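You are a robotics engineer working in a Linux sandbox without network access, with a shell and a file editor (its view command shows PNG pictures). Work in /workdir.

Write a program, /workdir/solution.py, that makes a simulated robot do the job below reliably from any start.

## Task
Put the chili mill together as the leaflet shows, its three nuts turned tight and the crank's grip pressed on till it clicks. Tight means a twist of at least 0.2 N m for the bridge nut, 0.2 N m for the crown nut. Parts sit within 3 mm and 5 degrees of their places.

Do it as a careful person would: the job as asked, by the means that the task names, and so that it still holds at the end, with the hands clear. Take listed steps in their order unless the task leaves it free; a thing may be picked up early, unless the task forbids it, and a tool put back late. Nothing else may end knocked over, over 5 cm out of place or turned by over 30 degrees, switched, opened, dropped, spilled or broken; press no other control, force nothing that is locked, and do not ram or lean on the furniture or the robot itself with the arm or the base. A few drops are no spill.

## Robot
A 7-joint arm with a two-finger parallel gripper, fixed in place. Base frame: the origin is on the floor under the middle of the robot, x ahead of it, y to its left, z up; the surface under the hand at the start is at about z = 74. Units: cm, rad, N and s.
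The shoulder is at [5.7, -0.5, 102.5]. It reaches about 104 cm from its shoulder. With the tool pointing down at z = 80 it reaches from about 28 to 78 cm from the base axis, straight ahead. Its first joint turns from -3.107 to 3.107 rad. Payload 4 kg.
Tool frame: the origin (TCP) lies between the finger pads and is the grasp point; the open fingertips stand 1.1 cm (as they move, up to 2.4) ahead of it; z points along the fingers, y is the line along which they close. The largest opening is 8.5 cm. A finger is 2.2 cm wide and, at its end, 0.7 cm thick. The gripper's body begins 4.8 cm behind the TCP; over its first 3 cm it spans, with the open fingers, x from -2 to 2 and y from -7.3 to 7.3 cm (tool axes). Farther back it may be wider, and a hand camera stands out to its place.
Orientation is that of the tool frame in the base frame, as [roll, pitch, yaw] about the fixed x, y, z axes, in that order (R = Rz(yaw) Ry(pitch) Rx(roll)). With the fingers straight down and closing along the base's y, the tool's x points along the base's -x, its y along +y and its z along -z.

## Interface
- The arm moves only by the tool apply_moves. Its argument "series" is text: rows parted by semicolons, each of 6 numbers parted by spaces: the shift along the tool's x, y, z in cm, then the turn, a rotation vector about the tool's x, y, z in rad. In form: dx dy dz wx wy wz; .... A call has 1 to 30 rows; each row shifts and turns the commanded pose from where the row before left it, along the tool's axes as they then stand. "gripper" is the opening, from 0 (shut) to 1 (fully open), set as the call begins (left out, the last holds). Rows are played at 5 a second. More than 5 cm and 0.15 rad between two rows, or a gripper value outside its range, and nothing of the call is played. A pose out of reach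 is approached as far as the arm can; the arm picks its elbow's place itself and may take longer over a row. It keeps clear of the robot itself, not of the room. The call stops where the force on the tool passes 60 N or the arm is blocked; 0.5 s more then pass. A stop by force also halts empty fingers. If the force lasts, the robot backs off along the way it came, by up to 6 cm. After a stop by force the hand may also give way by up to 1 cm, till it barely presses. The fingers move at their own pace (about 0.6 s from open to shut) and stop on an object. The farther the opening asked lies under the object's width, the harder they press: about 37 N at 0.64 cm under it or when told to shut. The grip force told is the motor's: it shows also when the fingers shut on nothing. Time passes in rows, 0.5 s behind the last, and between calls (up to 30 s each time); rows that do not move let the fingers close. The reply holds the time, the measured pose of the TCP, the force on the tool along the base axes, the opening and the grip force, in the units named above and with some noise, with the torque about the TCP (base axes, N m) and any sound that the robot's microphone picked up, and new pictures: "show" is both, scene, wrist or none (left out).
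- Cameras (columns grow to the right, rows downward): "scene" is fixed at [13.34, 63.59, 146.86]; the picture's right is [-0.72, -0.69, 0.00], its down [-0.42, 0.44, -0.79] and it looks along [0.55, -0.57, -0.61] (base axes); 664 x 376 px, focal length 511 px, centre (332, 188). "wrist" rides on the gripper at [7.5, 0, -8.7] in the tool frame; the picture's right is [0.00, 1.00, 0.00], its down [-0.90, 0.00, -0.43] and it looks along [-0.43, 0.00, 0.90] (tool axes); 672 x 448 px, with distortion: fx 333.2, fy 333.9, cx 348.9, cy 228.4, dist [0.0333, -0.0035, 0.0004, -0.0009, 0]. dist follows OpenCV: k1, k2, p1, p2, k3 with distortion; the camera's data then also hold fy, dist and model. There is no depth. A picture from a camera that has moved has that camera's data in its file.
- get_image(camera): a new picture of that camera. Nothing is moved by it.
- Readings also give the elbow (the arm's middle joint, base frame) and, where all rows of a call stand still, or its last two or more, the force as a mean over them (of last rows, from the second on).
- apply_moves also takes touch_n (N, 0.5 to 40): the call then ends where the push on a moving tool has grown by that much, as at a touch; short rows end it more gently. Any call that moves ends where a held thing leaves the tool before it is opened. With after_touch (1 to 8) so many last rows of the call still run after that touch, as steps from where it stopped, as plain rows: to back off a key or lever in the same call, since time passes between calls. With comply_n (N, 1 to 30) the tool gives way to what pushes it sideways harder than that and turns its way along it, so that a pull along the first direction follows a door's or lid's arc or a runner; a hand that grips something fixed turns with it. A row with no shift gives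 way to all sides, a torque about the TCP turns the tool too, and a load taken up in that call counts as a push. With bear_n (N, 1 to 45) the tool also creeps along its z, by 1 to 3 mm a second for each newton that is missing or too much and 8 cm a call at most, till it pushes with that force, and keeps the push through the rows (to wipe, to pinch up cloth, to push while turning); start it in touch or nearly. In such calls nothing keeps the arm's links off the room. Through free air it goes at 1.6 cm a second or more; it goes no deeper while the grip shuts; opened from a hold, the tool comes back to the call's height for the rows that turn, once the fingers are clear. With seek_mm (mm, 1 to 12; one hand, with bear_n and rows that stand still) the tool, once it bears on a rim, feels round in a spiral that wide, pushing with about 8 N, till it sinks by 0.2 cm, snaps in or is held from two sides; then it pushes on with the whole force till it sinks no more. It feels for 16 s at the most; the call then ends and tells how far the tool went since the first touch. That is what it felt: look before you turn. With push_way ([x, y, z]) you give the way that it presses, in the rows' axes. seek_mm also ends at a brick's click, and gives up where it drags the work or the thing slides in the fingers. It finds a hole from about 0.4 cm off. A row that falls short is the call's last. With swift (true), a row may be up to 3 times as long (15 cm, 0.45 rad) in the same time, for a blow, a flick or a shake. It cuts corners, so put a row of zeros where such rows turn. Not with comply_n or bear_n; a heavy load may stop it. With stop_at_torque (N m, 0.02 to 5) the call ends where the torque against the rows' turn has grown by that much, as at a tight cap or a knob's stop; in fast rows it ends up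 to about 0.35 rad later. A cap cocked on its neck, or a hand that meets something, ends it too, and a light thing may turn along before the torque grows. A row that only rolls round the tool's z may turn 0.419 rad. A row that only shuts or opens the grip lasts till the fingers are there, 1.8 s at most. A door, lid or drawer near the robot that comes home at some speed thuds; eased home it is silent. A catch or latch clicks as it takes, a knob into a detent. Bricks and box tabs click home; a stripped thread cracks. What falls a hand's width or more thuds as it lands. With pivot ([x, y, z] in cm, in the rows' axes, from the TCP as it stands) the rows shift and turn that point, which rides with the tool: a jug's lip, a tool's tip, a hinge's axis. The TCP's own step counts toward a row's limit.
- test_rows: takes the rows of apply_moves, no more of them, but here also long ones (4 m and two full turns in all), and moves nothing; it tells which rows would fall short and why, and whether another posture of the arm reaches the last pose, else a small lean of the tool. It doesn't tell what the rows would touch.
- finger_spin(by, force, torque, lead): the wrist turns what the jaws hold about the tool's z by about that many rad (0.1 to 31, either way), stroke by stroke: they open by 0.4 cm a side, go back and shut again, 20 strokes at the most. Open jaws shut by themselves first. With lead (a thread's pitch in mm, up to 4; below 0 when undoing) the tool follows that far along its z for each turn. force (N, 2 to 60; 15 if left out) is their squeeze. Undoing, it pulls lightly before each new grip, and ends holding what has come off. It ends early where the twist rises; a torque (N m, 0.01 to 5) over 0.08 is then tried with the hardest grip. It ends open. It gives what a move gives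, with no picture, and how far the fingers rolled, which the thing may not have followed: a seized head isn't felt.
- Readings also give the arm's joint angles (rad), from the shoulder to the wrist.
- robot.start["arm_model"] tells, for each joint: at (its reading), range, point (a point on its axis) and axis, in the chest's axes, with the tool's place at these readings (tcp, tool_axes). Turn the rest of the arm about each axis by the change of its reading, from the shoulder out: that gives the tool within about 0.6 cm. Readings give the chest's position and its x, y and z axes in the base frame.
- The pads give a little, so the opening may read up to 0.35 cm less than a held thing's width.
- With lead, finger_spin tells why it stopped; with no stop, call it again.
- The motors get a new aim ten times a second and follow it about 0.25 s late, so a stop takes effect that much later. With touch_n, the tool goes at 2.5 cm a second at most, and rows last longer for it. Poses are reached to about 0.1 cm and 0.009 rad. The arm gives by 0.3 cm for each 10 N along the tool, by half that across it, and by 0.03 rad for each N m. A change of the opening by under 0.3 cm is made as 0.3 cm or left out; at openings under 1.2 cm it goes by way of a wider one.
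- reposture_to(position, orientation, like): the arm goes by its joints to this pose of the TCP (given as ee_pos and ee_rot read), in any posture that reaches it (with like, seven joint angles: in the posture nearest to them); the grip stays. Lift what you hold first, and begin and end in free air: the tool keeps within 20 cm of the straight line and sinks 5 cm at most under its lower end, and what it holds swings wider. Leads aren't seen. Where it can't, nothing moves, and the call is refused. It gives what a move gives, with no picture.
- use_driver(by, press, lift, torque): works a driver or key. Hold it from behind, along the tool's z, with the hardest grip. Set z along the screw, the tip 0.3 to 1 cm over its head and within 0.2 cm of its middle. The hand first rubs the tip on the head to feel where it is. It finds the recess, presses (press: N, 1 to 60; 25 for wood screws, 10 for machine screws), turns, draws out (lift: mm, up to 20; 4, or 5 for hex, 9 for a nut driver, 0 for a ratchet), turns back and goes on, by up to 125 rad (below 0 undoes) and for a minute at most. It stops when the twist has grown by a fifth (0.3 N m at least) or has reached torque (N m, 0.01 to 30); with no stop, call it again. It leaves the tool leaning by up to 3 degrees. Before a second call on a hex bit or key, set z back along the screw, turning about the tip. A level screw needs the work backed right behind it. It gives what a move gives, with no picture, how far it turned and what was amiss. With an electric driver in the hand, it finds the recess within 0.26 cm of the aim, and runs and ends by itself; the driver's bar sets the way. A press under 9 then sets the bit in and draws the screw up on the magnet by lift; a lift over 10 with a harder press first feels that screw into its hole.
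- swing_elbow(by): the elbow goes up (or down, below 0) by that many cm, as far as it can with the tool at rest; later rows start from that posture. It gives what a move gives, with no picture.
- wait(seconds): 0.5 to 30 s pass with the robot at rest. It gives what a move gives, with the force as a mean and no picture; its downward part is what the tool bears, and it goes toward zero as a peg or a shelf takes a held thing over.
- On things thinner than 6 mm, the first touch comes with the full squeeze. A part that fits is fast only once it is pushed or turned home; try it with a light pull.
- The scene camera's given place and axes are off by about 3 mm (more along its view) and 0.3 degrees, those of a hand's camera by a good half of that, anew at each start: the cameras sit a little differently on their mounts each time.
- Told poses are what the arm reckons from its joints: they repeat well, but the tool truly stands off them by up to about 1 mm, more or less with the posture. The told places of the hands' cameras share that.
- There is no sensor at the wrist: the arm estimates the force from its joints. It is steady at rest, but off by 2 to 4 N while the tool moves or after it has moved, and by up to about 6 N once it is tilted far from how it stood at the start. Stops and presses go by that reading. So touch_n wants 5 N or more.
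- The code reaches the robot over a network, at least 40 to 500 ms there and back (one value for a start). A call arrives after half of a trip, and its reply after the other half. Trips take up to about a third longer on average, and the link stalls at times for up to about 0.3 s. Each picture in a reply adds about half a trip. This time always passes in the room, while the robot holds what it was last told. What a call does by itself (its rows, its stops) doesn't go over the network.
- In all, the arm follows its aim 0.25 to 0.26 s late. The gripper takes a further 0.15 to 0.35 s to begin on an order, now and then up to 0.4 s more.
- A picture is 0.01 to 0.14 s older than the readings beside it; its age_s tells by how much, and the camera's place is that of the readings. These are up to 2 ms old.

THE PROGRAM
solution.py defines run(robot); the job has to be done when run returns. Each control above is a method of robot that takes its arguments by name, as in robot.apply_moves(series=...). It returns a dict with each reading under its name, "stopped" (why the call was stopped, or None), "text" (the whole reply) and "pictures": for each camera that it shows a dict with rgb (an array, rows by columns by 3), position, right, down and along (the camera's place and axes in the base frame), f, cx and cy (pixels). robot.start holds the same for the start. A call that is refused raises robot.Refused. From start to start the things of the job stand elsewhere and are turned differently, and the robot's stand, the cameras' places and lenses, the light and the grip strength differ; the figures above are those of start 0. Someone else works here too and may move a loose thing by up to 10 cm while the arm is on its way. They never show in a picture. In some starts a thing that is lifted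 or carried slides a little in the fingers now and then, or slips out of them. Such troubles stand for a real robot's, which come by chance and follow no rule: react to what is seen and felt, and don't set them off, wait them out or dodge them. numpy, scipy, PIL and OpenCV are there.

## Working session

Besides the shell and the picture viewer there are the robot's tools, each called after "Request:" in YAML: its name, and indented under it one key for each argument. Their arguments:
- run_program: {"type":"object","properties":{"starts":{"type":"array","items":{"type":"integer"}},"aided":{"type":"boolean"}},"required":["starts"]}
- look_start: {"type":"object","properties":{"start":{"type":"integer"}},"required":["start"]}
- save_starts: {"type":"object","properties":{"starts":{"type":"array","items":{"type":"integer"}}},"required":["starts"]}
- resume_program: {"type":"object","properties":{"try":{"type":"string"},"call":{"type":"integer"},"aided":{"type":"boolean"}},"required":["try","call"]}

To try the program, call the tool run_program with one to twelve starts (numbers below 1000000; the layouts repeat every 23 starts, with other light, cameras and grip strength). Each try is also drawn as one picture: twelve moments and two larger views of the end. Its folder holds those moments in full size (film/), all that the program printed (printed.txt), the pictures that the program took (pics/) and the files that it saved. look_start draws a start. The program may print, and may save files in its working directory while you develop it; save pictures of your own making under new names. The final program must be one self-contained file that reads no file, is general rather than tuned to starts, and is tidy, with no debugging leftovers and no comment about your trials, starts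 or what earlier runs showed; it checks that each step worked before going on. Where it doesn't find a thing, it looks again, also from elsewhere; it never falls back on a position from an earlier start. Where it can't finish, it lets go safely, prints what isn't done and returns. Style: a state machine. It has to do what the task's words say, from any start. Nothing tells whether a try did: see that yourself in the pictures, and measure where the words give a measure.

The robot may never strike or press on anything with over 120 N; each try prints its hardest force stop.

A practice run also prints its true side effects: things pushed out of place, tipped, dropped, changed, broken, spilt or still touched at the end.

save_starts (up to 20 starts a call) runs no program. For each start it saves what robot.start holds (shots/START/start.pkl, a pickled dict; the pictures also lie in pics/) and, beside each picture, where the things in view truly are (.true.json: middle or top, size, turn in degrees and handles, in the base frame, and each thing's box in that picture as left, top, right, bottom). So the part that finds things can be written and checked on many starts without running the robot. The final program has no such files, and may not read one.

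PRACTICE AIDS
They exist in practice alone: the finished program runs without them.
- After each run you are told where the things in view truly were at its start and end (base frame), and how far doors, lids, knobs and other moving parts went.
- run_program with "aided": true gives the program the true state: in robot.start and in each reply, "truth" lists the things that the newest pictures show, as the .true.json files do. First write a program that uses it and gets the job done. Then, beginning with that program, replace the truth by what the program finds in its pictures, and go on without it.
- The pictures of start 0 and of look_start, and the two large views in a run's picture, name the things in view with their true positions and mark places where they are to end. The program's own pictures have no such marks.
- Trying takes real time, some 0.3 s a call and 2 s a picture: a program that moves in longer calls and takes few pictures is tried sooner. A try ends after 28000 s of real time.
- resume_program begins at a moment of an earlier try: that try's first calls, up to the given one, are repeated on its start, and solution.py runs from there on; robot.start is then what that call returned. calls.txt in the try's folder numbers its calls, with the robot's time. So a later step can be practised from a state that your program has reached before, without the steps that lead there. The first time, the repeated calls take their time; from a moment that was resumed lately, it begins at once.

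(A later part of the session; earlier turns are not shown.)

Request:
run_program:
  starts: [161,162,167,168,169,172,175,176,177,179,181,182]
  aided: true

```text
start 161: the program ran to its end; ended at 1772 s after 569 calls; force stops 0; side effects: none; picture: runs/020_start161/film.png
truly, at the start (base frame, cm): mill case middle [67.2, -0.8, 84.3], turned -90.0 degrees; spice till middle [45.6, 4.6, 75.5], turned 1.0 degrees; cone burr middle [68.7, 13.2, 76.8], turned -90.0 degrees; ring burr middle [74.0, 22.3, 76.2], turned 61.0 degrees; spacer sleeve middle [54.1, 30.1, 75.7], turned -58.0 degrees; mill hopper middle [72.9, 33.4, 76.9], turned -98.0 degrees; mill bridge middle [76.7, -21.3, 76.6], turned -90.0 degrees; thrust washer middle [60.7, -26.8, 76.2], turned -90.0 degrees; setting collar middle [46.6, -29.3, 74.5], turned 47.0 degrees; mill crank middle [69.2, -19.7, 77.0], turned -90.0 degrees; bridge nut middle [44.4, -11.3, 74.7], turned 30.0 degrees; bridge nut middle [58.0, -16.3, 75.9], turned 87.0 degrees; crown nut middle [44.3, -16.3, 75.1], turned 166.0 degrees; crank grip middle [54.3, -9.9, 76.6], turned -146.0 degrees; mill board middle [65.2, -0.8, 75.2], turned -90.0 degrees
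truly, at the end (base frame, cm): mill case middle [67.2, -0.8, 84.3], turned -90.0 degrees; spice till middle [68.0, -0.7, 78.2], turned -90.0 degrees; cone burr middle [69.8, -0.8, 83.3], turned -104.0 degrees; ring burr middle [69.6, -0.7, 82.7], turned 44.0 degrees; spacer sleeve middle [69.7, -0.8, 86.6], turned 22.0 degrees; mill hopper middle [69.6, -0.7, 85.3], turned -38.0 degrees; mill bridge middle [69.7, -0.8, 88.9], turned 90.0 degrees; setting collar middle [69.8, -0.7, 90.3], turned 46.0 degrees; mill crank middle [72.2, -3.9, 92.6], turned -52.0 degrees; bridge nut middle [69.7, -6.5, 90.0], turned 60.0 degrees; bridge nut middle [69.7, 4.9, 90.0], turned 65.0 degrees; crown nut middle [69.7, -0.8, 93.5], turned -103.0 degrees; crank grip middle [74.7, -7.0, 94.4], turned 158.0 degrees; mill board middle [65.2, -0.8, 75.2], turned -90.0 degrees

start 162: the program ran to its end; ended at 1488 s after 434 calls; force stops 0; side effects: none; picture: runs/020_start162/film.png
truly, at the start (base frame, cm): mill case middle [62.2, 14.2, 84.3], turned -90.0 degrees; spice till middle [41.1, 25.9, 76.2], turned -11.0 degrees; cone burr middle [56.0, 45.6, 76.2], turned -140.0 degrees; ring burr middle [71.3, 30.2, 76.2], turned 40.0 degrees; spacer sleeve middle [55.3, 28.1, 76.9], turned 36.0 degrees; mill hopper middle [65.4, 41.2, 78.1], turned 83.0 degrees; mill bridge middle [71.7, -6.3, 76.6], turned -90.0 degrees; thrust washer middle [55.7, -11.8, 76.2], turned -90.0 degrees; setting collar middle [43.2, -8.7, 75.3], turned 35.0 degrees; mill crank middle [64.1, -4.1, 76.6], turned -2.0 degrees; bridge nut middle [45.1, -18.0, 74.7], turned 1.0 degrees; bridge nut middle [50.1, -14.7, 75.9], turned -135.0 degrees; crown nut middle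 [48.1, 14.9, 76.3], turned 10.0 degrees; crank grip middle [41.1, 4.5, 75.4], turned -151.0 degrees; mill board middle [60.2, 14.2, 75.2], turned -90.0 degrees
truly, at the end (base frame, cm): mill case middle [62.2, 14.2, 84.3], turned -90.0 degrees; spice till middle [63.1, 14.2, 78.2], turned -89.0 degrees; cone burr middle [64.8, 14.2, 83.3], turned 135.0 degrees; ring burr middle [64.7, 14.3, 82.7], turned -76.0 degrees; spacer sleeve middle [64.7, 14.2, 86.6], turned 52.0 degrees; mill hopper middle [64.8, 14.3, 85.3], turned -43.0 degrees; mill bridge middle [64.8, 14.2, 88.9], turned 90.0 degrees; setting collar middle [64.8, 14.3, 90.3], turned -33.0 degrees; mill crank middle [67.3, 11.2, 92.6], turned -50.0 degrees; bridge nut middle [64.7, 8.5, 90.0], turned 86.0 degrees; bridge nut middle [64.7, 19.9, 90.0], turned 171.0 degrees; crown nut middle [64.7, 14.2, 93.5], turned 81.0 degrees; crank grip middle [69.9, 8.1, 94.4], turned 165.0 degrees; mill board middle [60.2, 14.2, 75.2], turned -90.0 degrees

start 167: the program ran to its end; ended at 1449 s after 462 calls; force stops 0; side effects: none; picture: runs/020_start167/film.png
truly, at the start (base frame, cm): mill case middle [62.2, -5.8, 84.3], turned -90.0 degrees; spice till middle [41.7, -10.7, 76.3], turned -64.0 degrees; cone burr middle [74.9, -2.5, 76.8], turned -114.0 degrees; ring burr middle [56.4, 12.5, 76.2], turned 122.0 degrees; spacer sleeve middle [54.4, 18.4, 76.9], turned -179.0 degrees; mill hopper middle [66.2, 24.1, 78.1], turned 170.0 degrees; mill bridge middle [71.7, -26.3, 76.6], turned -90.0 degrees; thrust washer middle [55.7, -31.8, 76.2], turned -90.0 degrees; setting collar middle [54.2, -17.6, 75.7], turned 38.0 degrees; mill crank middle [56.1, -40.1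, 75.4], turned 168.0 degrees; bridge nut middle [46.9, 8.8, 75.9], turned 177.0 degrees; bridge nut middle [49.1, -3.1, 75.9], turned -86.0 degrees; crown nut middle [48.3, -27.5, 76.3], turned 42.0 degrees; crank grip middle [39.1, -36.1, 75.4], turned 30.0 degrees
truly, at the end (base frame, cm): mill case middle [62.2, -5.8, 84.3], turned -90.0 degrees; spice till middle [63.1, -5.9, 78.2], turned -90.0 degrees; cone burr middle [64.7, -5.9, 83.3], turned -22.0 degrees; ring burr middle [64.7, -5.9, 82.7], turned -177.0 degrees; spacer sleeve middle [64.7, -5.9, 86.6], turned -93.0 degrees; mill hopper middle [64.7, -6.0, 85.3], turned 45.0 degrees; mill bridge middle [64.8, -5.8, 88.9], turned 90.0 degrees; setting collar middle [64.7, -5.8, 90.3], turned 83.0 degrees; mill crank middle [67.2, -8.8, 92.6], turned -51.0 degrees; bridge nut middle [64.7, -11.5, 90.0], turned 123.0 degrees; bridge nut middle [64.7, -0.1, 90.0], turned -152.0 degrees; crown nut middle [64.7, -5.8, 93.5], turned 47.0 degrees; crank grip middle [69.7, -12.0, 94.4], turned 58.0 degrees; mill board middle [60.2, -5.8, 75.2], turned -90.0 degrees

start 168: the program ran to its end; ended at 1511 s after 457 calls; force stops 0; side effects: none; picture: runs/020_start168/film.png
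truly, at the start (base frame, cm): mill case middle [62.2, -0.8, 84.3], turned -90.0 degrees; spice till middle [49.0, 27.4, 76.7], turned -108.0 degrees; cone burr middle [59.5, 13.4, 76.8], turned 140.0 degrees; ring burr middle [71.2, 13.7, 76.2], turned -90.0 degrees; spacer sleeve middle [41.5, 19.7, 75.7], turned 32.0 degrees; mill hopper middle [66.2, 23.9, 78.1], turned -90.0 degrees; mill bridge middle [71.7, -21.3, 76.6], turned -90.0 degrees; thrust washer middle [55.7, -26.8, 76.2], turned -90.0 degrees; setting collar middle [43.9, -30.6, 75.4], turned -49.0 degrees; mill crank middle [65.3, -15.1, 76.6], turned -54.0 degrees; bridge nut middle [47.6, -7.7, 75.9], turned 102.0 degrees; bridge nut middle [54.6, -35.3, 74.7], turned -54.0 degrees; crown nut middle [45.5, 17.8, 76.3], turned -82.0 degrees; crank grip middle [47.6, -1.3, 76.6], turned -31.0 degrees; mill board middle [60.2, -0.8, 75.2], turned -90.0 degrees
truly, at the end (base frame, cm): mill case middle [62.2, -0.8, 84.3], turned -90.0 degrees; spice till middle [63.1, -0.9, 78.2], turned -90.0 degrees; cone burr middle [64.7, -0.8, 83.3], turned -144.0 degrees; ring burr middle [64.7, -0.8, 82.7], turned -28.0 degrees; spacer sleeve middle [64.8, -0.8, 86.6], turned -27.0 degrees; mill hopper middle [64.7, -0.9, 85.3], turned 159.0 degrees; mill bridge middle [64.8, -0.9, 88.9], turned 90.0 degrees; setting collar middle [64.7, -0.7, 90.3], turned -110.0 degrees; mill crank middle [67.2, -3.8, 92.6], turned -50.0 degrees; bridge nut middle [64.7, 4.9, 90.0], turned 13.0 degrees; bridge nut middle [64.7, -6.5, 90.0], turned -93.0 degrees; crown nut middle [64.7, -0.8, 93.5], turned -119.0 degrees; crank grip middle [69.8, -6.9, 94.4], turned -110.0 degrees; mill board middle [60.2, -0.8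, 75.2], turned -90.0 degrees; leaflet middle [88.2, 24.2, 87.3], turned -90.0 degrees

start 169: the program ran to its end; ended at 1612 s after 500 calls; force stops 0; side effects: none; picture: runs/020_start169/film.png
truly, at the start (base frame, cm): mill case middle [39.8, -55.1, 84.3], turned -135.0 degrees; spice till middle [41.3, -26.1, 76.5], turned 16.0 degrees; cone burr middle [55.9, -33.5, 76.8], turned -31.0 degrees; ring burr middle [50.1, -47.5, 76.2], turned 138.0 degrees; spacer sleeve middle [26.6, -37.6, 75.7], turned -40.0 degrees; mill hopper middle [63.8, -37.8, 78.1], turned 37.0 degrees; mill bridge middle [32.1, -76.4, 76.6], turned -135.0 degrees; thrust washer middle [16.9, -68.9, 76.2], turned -135.0 degrees; setting collar middle [3.4, -69.7, 74.5], turned -113.0 degrees; mill crank middle [23.0, -68.1, 76.6], turned 48.0 degrees; bridge nut middle [28.5, -43.6, 75.9], turned 129.0 degrees; bridge nut middle [19.9, -47.9, 75.3], turned -135.0 degrees; crown nut middle [10.0, -75.2, 75.1], turned -111.0 degrees; crank grip middle [14.4, -57.0, 76.6], turned -39.0 degrees
truly, at the end (base frame, cm): mill case middle [39.8, -55.1, 84.3], turned -135.0 degrees; spice till middle [40.4, -55.8, 78.2], turned -136.0 degrees; cone burr middle [41.6, -57.0, 83.3], turned -42.0 degrees; ring burr middle [41.5, -57.0, 82.7], turned -113.0 degrees; mill hopper middle [41.4, -57.0, 85.3], turned -2.0 degrees; mill bridge middle [41.7, -57.0, 88.9], turned -135.0 degrees; setting collar middle [41.6, -56.9, 90.3], turned -143.0 degrees; mill crank middle [41.2, -60.8, 92.6], turned -96.0 degrees; bridge nut middle [45.7, -52.9, 90.0], turned 142.0 degrees; bridge nut middle [37.6, -61.0, 90.0], turned -128.0 degrees; crown nut middle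 [41.6, -56.9, 93.5], turned 123.0 degrees; crank grip middle [40.8, -64.9, 94.4], turned -158.0 degrees; mill board middle [38.4, -53.8, 75.2], turned -135.0 degrees; leaflet middle [75.7, -55.0, 87.3], turned -135.0 degrees

start 172: the program ran to its end; ended at 1463 s after 416 calls; force stops 0; side effects: none; picture: runs/020_start172/film.png
truly, at the start (base frame, cm): mill case middle [66.8, -9.4, 84.3], turned -89.0 degrees; spice till middle [48.9, -21.7, 76.7], turned -89.0 degrees; cone burr middle [65.4, 7.2, 76.8], turned -177.0 degrees; ring burr middle [73.8, 4.0, 76.2], turned 53.0 degrees; spacer sleeve middle [49.0, 18.0, 76.9], turned -37.0 degrees; mill hopper middle [69.5, 20.5, 78.1], turned 62.0 degrees; mill bridge middle [76.6, -29.8, 76.6], turned -89.0 degrees; thrust washer middle [60.6, -35.5, 76.2], turned -89.0 degrees; setting collar middle [51.1, -6.9, 75.7], turned 94.0 degrees; mill crank middle [83.2, -15.4, 76.2], turned -12.0 degrees; bridge nut middle [55.7, -36.6, 75.9], turned 64.0 degrees; bridge nut middle [54.8, -31.0, 75.9], turned 174.0 degrees; crown nut middle [46.0, -43.2, 75.1], turned 110.0 degrees; crank grip middle [44.8, -37.1, 75.4], turned 87.0 degrees
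truly, at the end (base frame, cm): mill case middle [66.8, -9.3, 84.3], turned -89.0 degrees; spice till middle [67.7, -9.4, 78.2], turned -90.0 degrees; cone burr middle [69.3, -9.3, 83.3], turned 177.0 degrees; ring burr middle [69.3, -9.3, 82.7], turned 126.0 degrees; mill hopper middle [69.3, -9.2, 85.3], turned 120.0 degrees; mill bridge middle [69.4, -9.3, 88.9], turned -89.0 degrees; setting collar middle [69.4, -9.3, 90.3], turned -7.0 degrees; mill crank middle [72.0, -12.2, 92.6], turned -48.0 degrees; bridge nut middle [69.4, -15.0, 90.0], turned 99.0 degrees; bridge nut middle [69.3, -3.6, 90.0], turned -167.0 degrees; crown nut middle [69.3, -9.3, 93.5], turned -127.0 degrees; crank grip middle [74.7, -15.2, 94.4], turned -124.0 degrees; mill board middle [64.8, -9.4, 75.2], turned -89.0 degrees

start 175: the program ran to its end; ended at 1557 s after 495 calls; force stops 0; side effects: none; picture: runs/020_start175/film.png
truly, at the start (base frame, cm): mill case middle [68.3, 9.2, 84.3], turned -173.0 degrees; spice till middle [48.2, 15.0, 76.5], turned -179.0 degrees; cone burr middle [80.8, 13.1, 76.8], turned -141.0 degrees; ring burr middle [66.2, 25.6, 76.2], turned 76.0 degrees; spacer sleeve middle [59.9, 32.6, 76.9], turned 56.0 degrees; mill hopper middle [72.3, 36.2, 78.1], turned 99.0 degrees; mill bridge middle [76.7, -11.3, 76.6], turned -90.0 degrees; thrust washer middle [60.7, -16.8, 76.2], turned -90.0 degrees; setting collar middle [49.5, -18.8, 75.7], turned 15.0 degrees; mill crank middle [68.8, -13.2, 77.0], turned 10.0 degrees; bridge nut middle [49.6, -9.8, 75.9], turned 14.0 degrees; bridge nut middle [54.5, -12.7, 75.9], turned -83.0 degrees; crown nut middle [53.2, -0.4, 76.3], turned -136.0 degrees; crank grip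 middle [47.0, 4.3, 75.4], turned 5.0 degrees; mill board middle [65.2, 9.2, 75.2], turned -90.0 degrees
truly, at the end (base frame, cm): mill case middle [68.3, 9.2, 84.3], turned -173.0 degrees; spice till middle [68.4, 8.3, 78.2], turned -173.0 degrees; cone burr middle [68.6, 6.8, 83.3], turned -100.0 degrees; ring burr middle [68.7, 6.8, 82.7], turned 62.0 degrees; spacer sleeve middle [68.6, 6.8, 86.6], turned 33.0 degrees; mill hopper middle [68.7, 6.8, 85.3], turned 78.0 degrees; mill bridge middle [68.5, 6.8, 88.9], turned 7.0 degrees; setting collar middle [68.7, 6.7, 90.3], turned 69.0 degrees; mill crank middle [66.0, 3.8, 92.6], turned -132.0 degrees; bridge nut middle [74.3, 7.4, 90.0], turned -50.0 degrees; bridge nut middle [62.9, 6.0, 90.0], turned 3.0 degrees; crown nut middle [68.6, 6.7, 93.5], turned 94.0 degrees; crank grip middle [63.3, 0.8, 94.4], turned -73.0 degrees; mill board middle [65.2, 9.2, 75.2], turned -90.0 degrees

start 176: the program ran to its end; ended at 1473 s after 473 calls; force stops 0; side effects: none; picture: runs/020_start176/film.png
truly, at the start (base frame, cm): mill case middle [67.8, -11.1, 84.3], turned 103.0 degrees; spice till middle [51.9, -5.2, 76.7], turned -16.0 degrees; cone burr middle [61.4, 15.9, 76.8], turned 141.0 degrees; ring burr middle [76.2, 3.7, 76.2], turned -90.0 degrees; spacer sleeve middle [47.4, 13.8, 74.8], turned 88.0 degrees; mill hopper middle [73.9, 16.1, 78.1], turned -147.0 degrees; mill bridge middle [76.7, -31.3, 76.6], turned -90.0 degrees; thrust washer middle [60.7, -36.8, 76.2], turned -90.0 degrees; setting collar middle [51.1, -23.8, 75.7], turned 168.0 degrees; mill crank middle [69.5, -33.7, 77.0], turned 115.0 degrees; bridge nut middle [52.0, -30.8, 75.9], turned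 -74.0 degrees; bridge nut middle [48.1, -40.9, 75.0], turned 72.0 degrees; crown nut middle [45.8, -21.0, 75.1], turned 179.0 degrees; crank grip middle [50.1, -46.0, 75.4], turned -80.0 degrees
truly, at the end (base frame, cm): mill case middle [67.8, -11.1, 84.3], turned 103.0 degrees; cone burr middle [65.3, -11.7, 83.3], turned 138.0 degrees; ring burr middle [65.2, -11.7, 82.7], turned -81.0 degrees; spacer sleeve middle [65.3, -11.7, 86.6], turned -95.0 degrees; mill hopper middle [65.3, -11.8, 85.3], turned -176.0 degrees; mill bridge middle [65.3, -11.7, 88.9], turned -77.0 degrees; setting collar middle [65.3, -11.7, 90.3], turned 158.0 degrees; mill crank middle [62.2, -9.3, 92.6], turned 142.0 degrees; bridge nut middle [66.5, -17.2, 90.0], turned -111.0 degrees; bridge nut middle [64.1, -6.1, 90.0], turned 172.0 degrees; crown nut middle [65.3, -11.7, 93.5], turned -141.0 degrees; crank grip middle [59.0, -6.8, 94.4], turned 53.0 degrees; mill board middle [65.2, -10.8, 75.2], turned -90.0 degrees

start 177: the program ran to its end; ended at 1420 s after 436 calls; force stops 0; side effects: none; picture: runs/020_start177/film.png
truly, at the start (base frame, cm): mill case middle [67.2, -10.8, 84.3], turned -90.0 degrees; spice till middle [55.0, 4.9, 76.7], turned 86.0 degrees; cone burr middle [76.7, 16.8, 76.8], turned 180.0 degrees; ring burr middle [72.2, 7.8, 76.2], turned 52.0 degrees; spacer sleeve middle [50.3, 12.5, 76.9], turned -25.0 degrees; mill hopper middle [64.0, 21.0, 77.7], turned -142.0 degrees; mill bridge middle [76.7, -31.3, 76.6], turned -90.0 degrees; thrust washer middle [60.7, -36.8, 76.2], turned -90.0 degrees; setting collar middle [55.8, -45.1, 74.5], turned -98.0 degrees; mill crank middle [61.8, -27.8, 76.6], turned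 -150.0 degrees; bridge nut middle [50.7, -7.6, 75.9], turned -111.0 degrees; bridge nut middle [52.7, -23.2, 75.9], turned 49.0 degrees; crown nut middle [43.7, -32.6, 75.1], turned 107.0 degrees; crank grip middle [43.8, -24.3, 75.4], turned -26.0 degrees; mill board middle [65.2, -10.8, 75.2], turned -90.0 degrees
truly, at the end (base frame, cm): mill case middle [67.2, -10.8, 84.3], turned -90.0 degrees; spice till middle [68.1, -10.9, 78.2], turned -90.0 degrees; cone burr middle [69.8, -10.8, 83.3], turned 166.0 degrees; ring burr middle [69.7, -10.9, 82.7], turned 53.0 degrees; mill hopper middle [69.8, -10.9, 85.3], turned 54.0 degrees; mill bridge middle [69.8, -10.8, 88.9], turned -91.0 degrees; setting collar middle [69.7, -10.8, 90.3], turned -106.0 degrees; mill crank middle [72.3, -13.8, 92.6], turned -50.0 degrees; bridge nut middle [69.7, -16.5, 90.0], turned -27.0 degrees; bridge nut middle [69.8, -5.1, 90.0], turned 77.0 degrees; crown nut middle [69.7, -10.8, 93.5], turned 9.0 degrees; crank grip middle [74.9, -16.9, 94.4], turned 100.0 degrees; mill board middle [65.2, -10.8, 75.2], turned -90.0 degrees

start 179: the program ran to its end; ended at 1447 s after 450 calls; force stops 0; side effects: none; picture: runs/020_start179/film.png
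truly, at the start (base frame, cm): mill case middle [62.1, 4.2, 84.3], turned -90.0 degrees; spice till middle [43.8, 14.0, 76.7], turned 47.0 degrees; cone burr middle [63.3, 15.9, 76.8], turned -70.0 degrees; ring burr middle [71.2, 18.7, 76.2], turned -90.0 degrees; spacer sleeve middle [51.6, 22.8, 76.9], turned -22.0 degrees; mill hopper middle [65.8, 32.3, 78.1], turned 39.0 degrees; mill bridge middle [71.7, -16.3, 76.6], turned -90.0 degrees; thrust washer middle [55.7, -21.8, 76.2], turned -90.0 degrees; setting collar middle [46.9, -11.5, 75.7], turned 134.0 degrees; mill crank middle [64.2, -29.2, 75.4], turned -162.0 degrees; bridge nut middle [39.5, -16.1, 74.7], turned -124.0 degrees; bridge nut middle [42.4, -1.6, 74.7], turned 127.0 degrees; crown nut middle [49.2, -5.5, 76.3], turned -11.0 degrees; crank grip middle [47.8, -34.3, 75.4], turned 62.0 degrees
truly, at the end (base frame, cm): mill case middle [62.2, 4.2, 84.3], turned -90.0 degrees; spice till middle [62.9, 4.1, 78.2], turned -90.0 degrees; cone burr middle [64.7, 4.2, 83.3], turned 4.0 degrees; ring burr middle [64.6, 4.3, 82.7], turned -61.0 degrees; spacer sleeve middle [64.7, 4.2, 86.6], turned -46.0 degrees; mill hopper middle [64.6, 4.3, 85.3], turned 116.0 degrees; mill bridge middle [64.7, 4.2, 88.9], turned -89.0 degrees; setting collar middle [64.8, 4.2, 90.3], turned -135.0 degrees; mill crank middle [67.2, 1.2, 92.6], turned -51.0 degrees; bridge nut middle [64.7, -1.5, 90.0], turned -95.0 degrees; bridge nut middle [64.7, 9.9, 90.0], turned 104.0 degrees; crown nut middle [64.7, 4.2, 93.5], turned -68.0 degrees; crank grip middle [69.7, -2.0, 94.4], turned -53.0 degrees; mill board middle [60.2, 4.2, 75.2], turned -90.0 degrees

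start 181: the program ran to its end; ended at 1593 s after 419 calls; force stops 0; side effects: none; picture: runs/020_start181/film.png
truly, at the start (base frame, cm): mill case middle [39.8, -55.1, 84.3], turned -135.0 degrees; spice till middle [27.4, -40.6, 76.5], turned 164.0 degrees; cone burr middle [47.0, -46.3, 76.8], turned -59.0 degrees; ring burr middle [55.6, -49.6, 76.2], turned 126.0 degrees; spacer sleeve middle [37.3, -37.4, 76.9], turned 103.0 degrees; mill hopper middle [54.0, -36.6, 78.1], turned 38.0 degrees; mill bridge middle [32.1, -76.4, 76.6], turned -135.0 degrees; thrust washer middle [16.9, -68.9, 76.2], turned -135.0 degrees; setting collar middle [5.3, -40.6, 74.5], turned 54.0 degrees; mill crank middle [19.9, -76.1, 76.3], turned -115.0 degrees; bridge nut middle [3.7, -65.0, 74.7], turned 83.0 degrees; bridge nut middle [17.1, -58.0, 75.9], turned -111.0 degrees; crown nut middle [20.8, -51.5, 76.3], turned 8.0 degrees; crank grip middle [11.3, -53.2, 75.4], turned 137.0 degrees; mill board middle [38.5, -53.7, 75.2], turned -135.0 degrees
truly, at the end (base frame, cm): mill case middle [39.9, -55.1, 84.3], turned -135.0 degrees; spice till middle [40.4, -55.8, 78.2], turned -136.0 degrees; cone burr middle [41.6, -57.0, 83.3], turned 49.0 degrees; ring burr middle [41.7, -57.0, 82.7], turned 151.0 degrees; mill hopper middle [41.6, -57.0, 85.3], turned 71.0 degrees; mill bridge middle [41.7, -56.9, 88.9], turned -136.0 degrees; setting collar middle [41.7, -56.9, 90.3], turned -24.0 degrees; mill crank middle [41.2, -60.8, 92.6], turned -98.0 degrees; bridge nut middle [37.6, -61.0, 90.0], turned -77.0 degrees; bridge nut middle [45.7, -52.9, 90.0], turned 137.0 degrees; crown nut middle [41.7, -56.9, 93.5], turned -84.0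 degrees; crank grip middle [40.6, -64.8, 94.4], turned 171.0 degrees; mill board middle [38.5, -53.7, 75.2], turned -135.0 degrees

start 182: the program ran to its end; ended at 1545 s after 411 calls; force stops 0; side effects: none; picture: runs/020_start182/film.png
truly, at the start (base frame, cm): mill case middle [67.2, -0.8, 84.3], turned -90.0 degrees; spice till middle [48.8, 15.9, 76.7], turned 140.0 degrees; cone burr middle [64.6, 11.2, 76.8], turned -34.0 degrees; ring burr middle [76.2, 13.7, 76.2], turned -90.0 degrees; spacer sleeve middle [57.0, 30.3, 75.7], turned -121.0 degrees; mill hopper middle [68.0, 28.9, 78.1], turned 29.0 degrees; mill bridge middle [76.7, -21.3, 76.6], turned -90.0 degrees; thrust washer middle [60.7, -26.8, 76.2], turned -90.0 degrees; setting collar middle [54.7, -23.6, 75.7], turned 6.0 degrees; mill crank middle [67.9, -12.3, 76.6], turned -178.0 degrees; bridge nut middle [46.6, -31.1, 74.7], turned -1.0 degrees; bridge nut middle [55.4, -32.0, 75.0], turned -71.0 degrees; crown nut middle [51.3, -5.7, 76.3], turned 68.0 degrees; crank grip middle [45.5, -16.9, 75.4], turned -144.0 degrees; mill board middle [65.2, -0.8, 75.2], turned -90.0 degrees
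truly, at the end (base frame, cm): mill case middle [67.2, -0.8, 84.3], turned -90.0 degrees; spice till middle [68.1, -0.7, 78.2], turned -90.0 degrees; cone burr middle [69.8, -0.8, 83.3], turned 45.0 degrees; ring burr middle [69.8, -0.7, 82.7], turned -26.0 degrees; spacer sleeve middle [69.7, -0.7, 86.6], turned -78.0 degrees; mill hopper middle [69.9, -0.7, 85.3], turned 92.0 degrees; mill bridge middle [69.7, -0.8, 88.9], turned 90.0 degrees; setting collar middle [69.8, -0.7, 90.3], turned 46.0 degrees; mill crank middle [72.3, -3.7, 92.6], turned -49.0 degrees; bridge nut middle [69.7, 4.9, 90.0], turned -37.0 degrees; bridge nut middle [69.7, -6.5, 90.0], turned 11.0 degrees; crown nut middle [69.7, -0.8, 93.5], turned -14.0 degrees; crank grip middle [75.0, -6.8, 94.4], turned -53.0 degrees; mill board middle [65.2, -0.8, 75.2], turned -90.0 degrees
```

```bash
cd /workdir; for d in runs/020_*; do echo "$d $(tail -1 $d/log.txt | cut -c1-9) $(grep -c 'put together' $d/log.txt)"; grep TROUBLE $d/log.txt | cut -c12-90 | uniq -c; done; for d in runs/019_* runs/020_*; do echo "$d $(grep -E 'crank_angle|== square|== tighten crown' $d/log.txt | sed 's/  crank_angle: //; s/ true//; s/ (.*//; s/== square_crank crown/SQ/; s/== tighten crown/TI/' | tr '\n' ' ')"; done; tail -3 labels18.log; tail -2 train4.log
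```

```text
runs/020_start161 cpu 82.28 1
      1 the arm did not get there: stopped in row 6: the held thing left the tool; the 
      1 the arm did not get there: stopped in row 7: the held thing left the tool; the 
      1 the arm did not get there: stopped in row 17: the held thing left the tool; the
runs/020_start162 cpu 59.32 1
runs/020_start167 cpu 70.01 1
runs/020_start168 cpu 69.21 1
runs/020_start169 cpu 67.43 1
runs/020_start172 cpu 59.20 1
runs/020_start175 cpu 65.32 1
      1 the grip cannot be put down as it is held
runs/020_start176 cpu 69.54 1
runs/020_start177 cpu 59.57 1
runs/020_start179 cpu 63.19 1
runs/020_start181 cpu 58.61 1
runs/020_start182 cpu 60.93 1
runs/019_start132 16.1 [-90.0, -35.0] SQ 4.8 [-90.0, -46.0] SQ 3.3 [-90.0, -48.0] SQ 3.1 [-90.0, -48.0] SQ 1.8 [-90.0, -48.0] TI 2.0 [-90.0, -49.0] 
runs/019_start134 -6.9 [-90.0, -58.0] SQ -0.1 [-90.0, -50.0] TI 0.5 [-90.0, -50.0] 
runs/019_start140 -7.5 [-90.0, -57.0] SQ 1.3 [-90.0, -49.0] TI 0.3 [-90.0, -50.0] 
runs/019_start141 -6.7 [6.0, 39.0] SQ 0.4 [6.0, 46.0] TI 0.7 [6.0, 46.0] 
runs/019_start142 -7.8 [4.0, 36.0] SQ 1.0 [4.0, 45.0] TI 0.1 [4.0, 44.0] 
runs/019_start143 -7.8 [147.0, 179.0] SQ -0.7 [147.0, -174.0] SQ 1.4 [147.0, -172.0] TI 0.4 [147.0, -172.0] 
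runs/019_start146 
runs/019_start148 -8.0 [-90.0, -58.0] SQ 1.2 [-90.0, -48.0] TI 1.9 [-90.0, -48.0] 
runs/019_start150 -7.9 [-90.0, -58.0] SQ -1.6 [-90.0, -51.0] SQ 0.4 [-90.0, -50.0] TI -0.5 [-90.0, -50.0] 
runs/019_start151 -7.3 [-90.0, -57.0] SQ 0.8 [-90.0, -49.0] TI 0.9 [-90.0, -49.0] 
runs/019_start153 -8.0 [103.0, 135.0] SQ 1.3 [103.0, 144.0] TI 0.9 [103.0, 144.0] 
runs/019_start160 -7.1 [-90.0, -57.0] SQ 0.0 [-90.0, -50.0] TI -1.2 [-90.0, -51.0] 
runs/020_start161 -7.2 [-90.0, -58.0] SQ -0.9 [-90.0, -51.0] SQ 0.5 [-90.0, -50.0] TI -3.0 [-90.0, -53.0] SQ -2.5 [-90.0, -53.0] SQ -1.6 [-90.0, -52.0] TI -2.3 [-90.0, -53.0] 
runs/020_start162 -6.3 [-90.0, -56.0] SQ -0.2 [-90.0, -50.0] TI -0.2 [-90.0, -50.0] 
runs/020_start167 -6.8 [-90.0, -57.0] SQ -1.0 [-90.0, -51.0] SQ 0.3 [-90.0, -50.0] TI 0.2 [-90.0, -50.0] 
runs/020_start168 -7.1 [-90.0, -57.0] SQ 0.1 [-90.0, -50.0] TI -0.6 [-90.0, -51.0] 
runs/020_start169 -8.1 [-135.0, -102.0] SQ -3.1 [-135.0, -98.0] SQ -1.8 [-135.0, -96.0] SQ -1.9 [-135.0, -96.0] SQ -2.3 [-135.0, -97.0] TI -2.9 [-135.0, -97.0] 
runs/020_start172 -7.8 [-89.0, -57.0] SQ 0.1 [-89.0, -49.0] TI 0.4 [-89.0, -49.0] 
runs/020_start175 -6.8 [-173.0, -140.0] SQ 0.8 [-173.0, -133.0] TI 1.0 [-173.0, -133.0] 
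runs/020_start176 -7.4 [103.0, 135.0] SQ -0.2 [103.0, 142.0] TI -0.8 [103.0, 142.0] 
runs/020_start177 -7.2 [-90.0, -57.0] SQ -1.1 [-90.0, -51.0] SQ -1.4 [-90.0, -50.0] SQ -0.4 [-90.0, -50.0] TI -0.6 [-90.0, -50.0] 
runs/020_start179 -14.6 [-90.0, -65.0] SQ 0.4 [-90.0, -50.0] TI -1.3 [-90.0, -52.0] 
runs/020_start181 -8.0 [-135.0, -103.0] SQ 0.0 [-135.0, -95.0] TI -2.0 [-135.0, -97.0] 
runs/020_start182 -6.8 [-90.0, -58.0] SQ 0.7 [-90.0, -50.0] TI 0.5 [-90.0, -50.0] 
018_start117 86 
018_start116 40 
018_start115 43 
39500 4754 0.1821 [94, 94, 88, 84, 88, 65, 53, 86, 72, 64, 68, 67, 92, 88, 70, 72, 81, 72, 88, 90, 59]
40000 4803 0.1811 [94, 95, 86, 86, 86, 68, 57, 90, 59, 65, 76, 66, 91, 89, 71, 73, 81, 74, 88, 90, 53]
```

```bash
cd /workdir; export OPENBLAS_NUM_THREADS=1; python bench.py v/b3.pkl '020_*' '016_start5*' | sed 's/np.float64//g' | cut -c1-400; cp src/z_weights.py z_weights_net3.py; python pack.py net4.npz; python bench.py v/b4.pkl '020_*' '016_start5*' | sed 's/np.float64//g' | cut -c1-400; ./ctx.sh 020_start175 1 14 2 170
```

```text
1 views 264 bad 52 good merits [1.   1.15 1.26 1.48]
2 views 264 bad 4 good merits [0.88 1.04 1.24 1.45]
     016_start54 hopper [40, 41] merit 0.75 err 7.30 tilt err 0 of 0
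     016_start57 crown [90, 91] merit 1.47 err 0.21 tilt err 19 of 87
     016_start58 till [11, 12] merit 1.14 err 0.33 tilt err 6 of 15
     020_start169 till [12, 13] merit 0.00 err 9.00 tilt err 99 of 0
     low: [('start51', 'till', (0.88)), ('start167', 'till', (0.88))]
3 views 11 bad 1 good merits [0.14 0.27 0.82 1.1 ]
     016_start54 hopper [40, 41, 42] merit 0.00 err 9.00 tilt err 99 of 0
     low: [('start167', 'till', (0.9)), ('start169', 'till', (0.14))]
110593
1 views 264 bad 40 good merits [0.92 1.15 1.26 1.47]
2 views 264 bad 5 good merits [0.81 1.04 1.23 1.43]
     016_start54 hopper [40, 41] merit 0.73 err 7.30 tilt err 0 of 0
     016_start58 till [11, 12] merit 0.96 err 0.33 tilt err 6 of 15
     020_start169 till [12, 13] merit 0.00 err 9.00 tilt err 99 of 0
     020_start169 second nut [64, 65] merit 0.33 err 0.40 tilt err 0 of 90
     020_start182 till [12, 13] merit 0.78 err 0.62 tilt err 2 of 12
     low: [('start51', 'till', (0.82)), ('start54', 'second nut', (0.93)), ('start162', 'till', (0.81))]
3 views 11 bad 2 good merits [0.54 0.6  0.83 1.02]
     016_start54 hopper [40, 41, 42] merit 0.00 err 9.00 tilt err 99 of 0
     020_start169 till [12, 13, 14] merit 0.00 err 9.00 tilt err 99 of 0
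     low: [('start167', 'till', (0.9)), ('start169', 'second nut', (0.54)), ('start175', 'till', (0.93))]
 transfer: grip pitch 70 cost 1.4+1.7 open 4.8 (1.0s)
== take grip
 #425 t1418 3 rows gripper=0.56 -> [46.82 5.51 82.21] F[0.9 0.4 0.1] w4.83 
 #426 t1422 18 rows touch_n=18 -> [48.67 5.75 80.34] F[ 0.6 1.1 -0.3] w4.83 
 #427 picture 115 wrist
 confirm: [-0.07 -0.07 0. ] err [-0.07 -0.08 -0.01] tilt 90/90 (0.1s)
 #428 t1424 7 rows touch_n=10 -> [47.51 4.83 77.23] F[1.5 2.8 0.7] w4.83 
 #429 t1426 2 rows -> [47.46 4.78 77.21] F[ 2.3 2.5 -0.3] w4.83 
 #430 t1428 3 rows gripper=0.23 -> [47.46 4.78 77.2 ] F[ 2.2 2.5 -0.2] w2.81 
 #431 picture 116 wrist
 in_hand: moved [-0.04 0.01 0.01] turned -0.1 share 0.36 err [-0.13 0.01 -0.03] tilt 90/90 (0.0s)
== lift grip left -17.34
 #432 t1430 4 rows -> [47.45 4.79 80.18] F[ 1.6 1.5 -2.6] w2.81 
== carry grip left -14.34
!! TROUBLE the grip cannot be put down as it is held
carry: the grip cannot be put down as it is held
== recover grip
```

```bash
cd /workdir && ls && wc -l src/*.py && cat build.sh
```

```text
__pycache__
_quick.py
_res.py
bench.py
build.sh
chk.py
chk2.py
collect.py
ctx.sh
dev.py
devwrap.py
e1.py
edit.py
handeye.py
he0.npy
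he_all.pkl
he_all.py
inhand.py
l0.log
l1.log
labels.py
labels18.log
labels2.py
lg.sh
lib0.py
m1.py
m2.py
m3.py
measure.py
moves.py
names.py
net1.npz
net2.npz
net3.npz
net4.npz
pack.py
pics
poses.py
render.py
res.py
runs
scatter.py
sheet.py
shots
shots.py
showlab.py
solution.py
src
src_015
src_018
src_019
src_020
start0
t1.py
t2.py
t3.py
t4.py
t5.py
tinhand.py
tmiss.py
tp_a.log
tp_b.log
tplan.py
train
train.py
train1.log
train2.log
train3.log
train4.log
truth.py
ts_a.log
ts_b.log
tsurvey.py
v
waittrain.sh
z_weights_net2.py
z_weights_net3.py
   311 src/a_geom.py
    77 src/b_models.py
    54 src/c_hand.py
   180 src/d_camera.py
   179 src/e_fit.py
   130 src/f_arm.py
   209 src/g_room.py
   176 src/h_sight.py
   315 src/i_plan.py
   242 src/j_eyes.py
   425 src/k_job.py
   928 src/z_weights.py
  3226 total
#!/bin/sh
cd /workdir
if [ "$1" = final ]; then cat src/*.py > solution.py; else cat src/*.py devwrap.py $1 > solution.py; fi
python -m py_compile solution.py && wc solution.py
```

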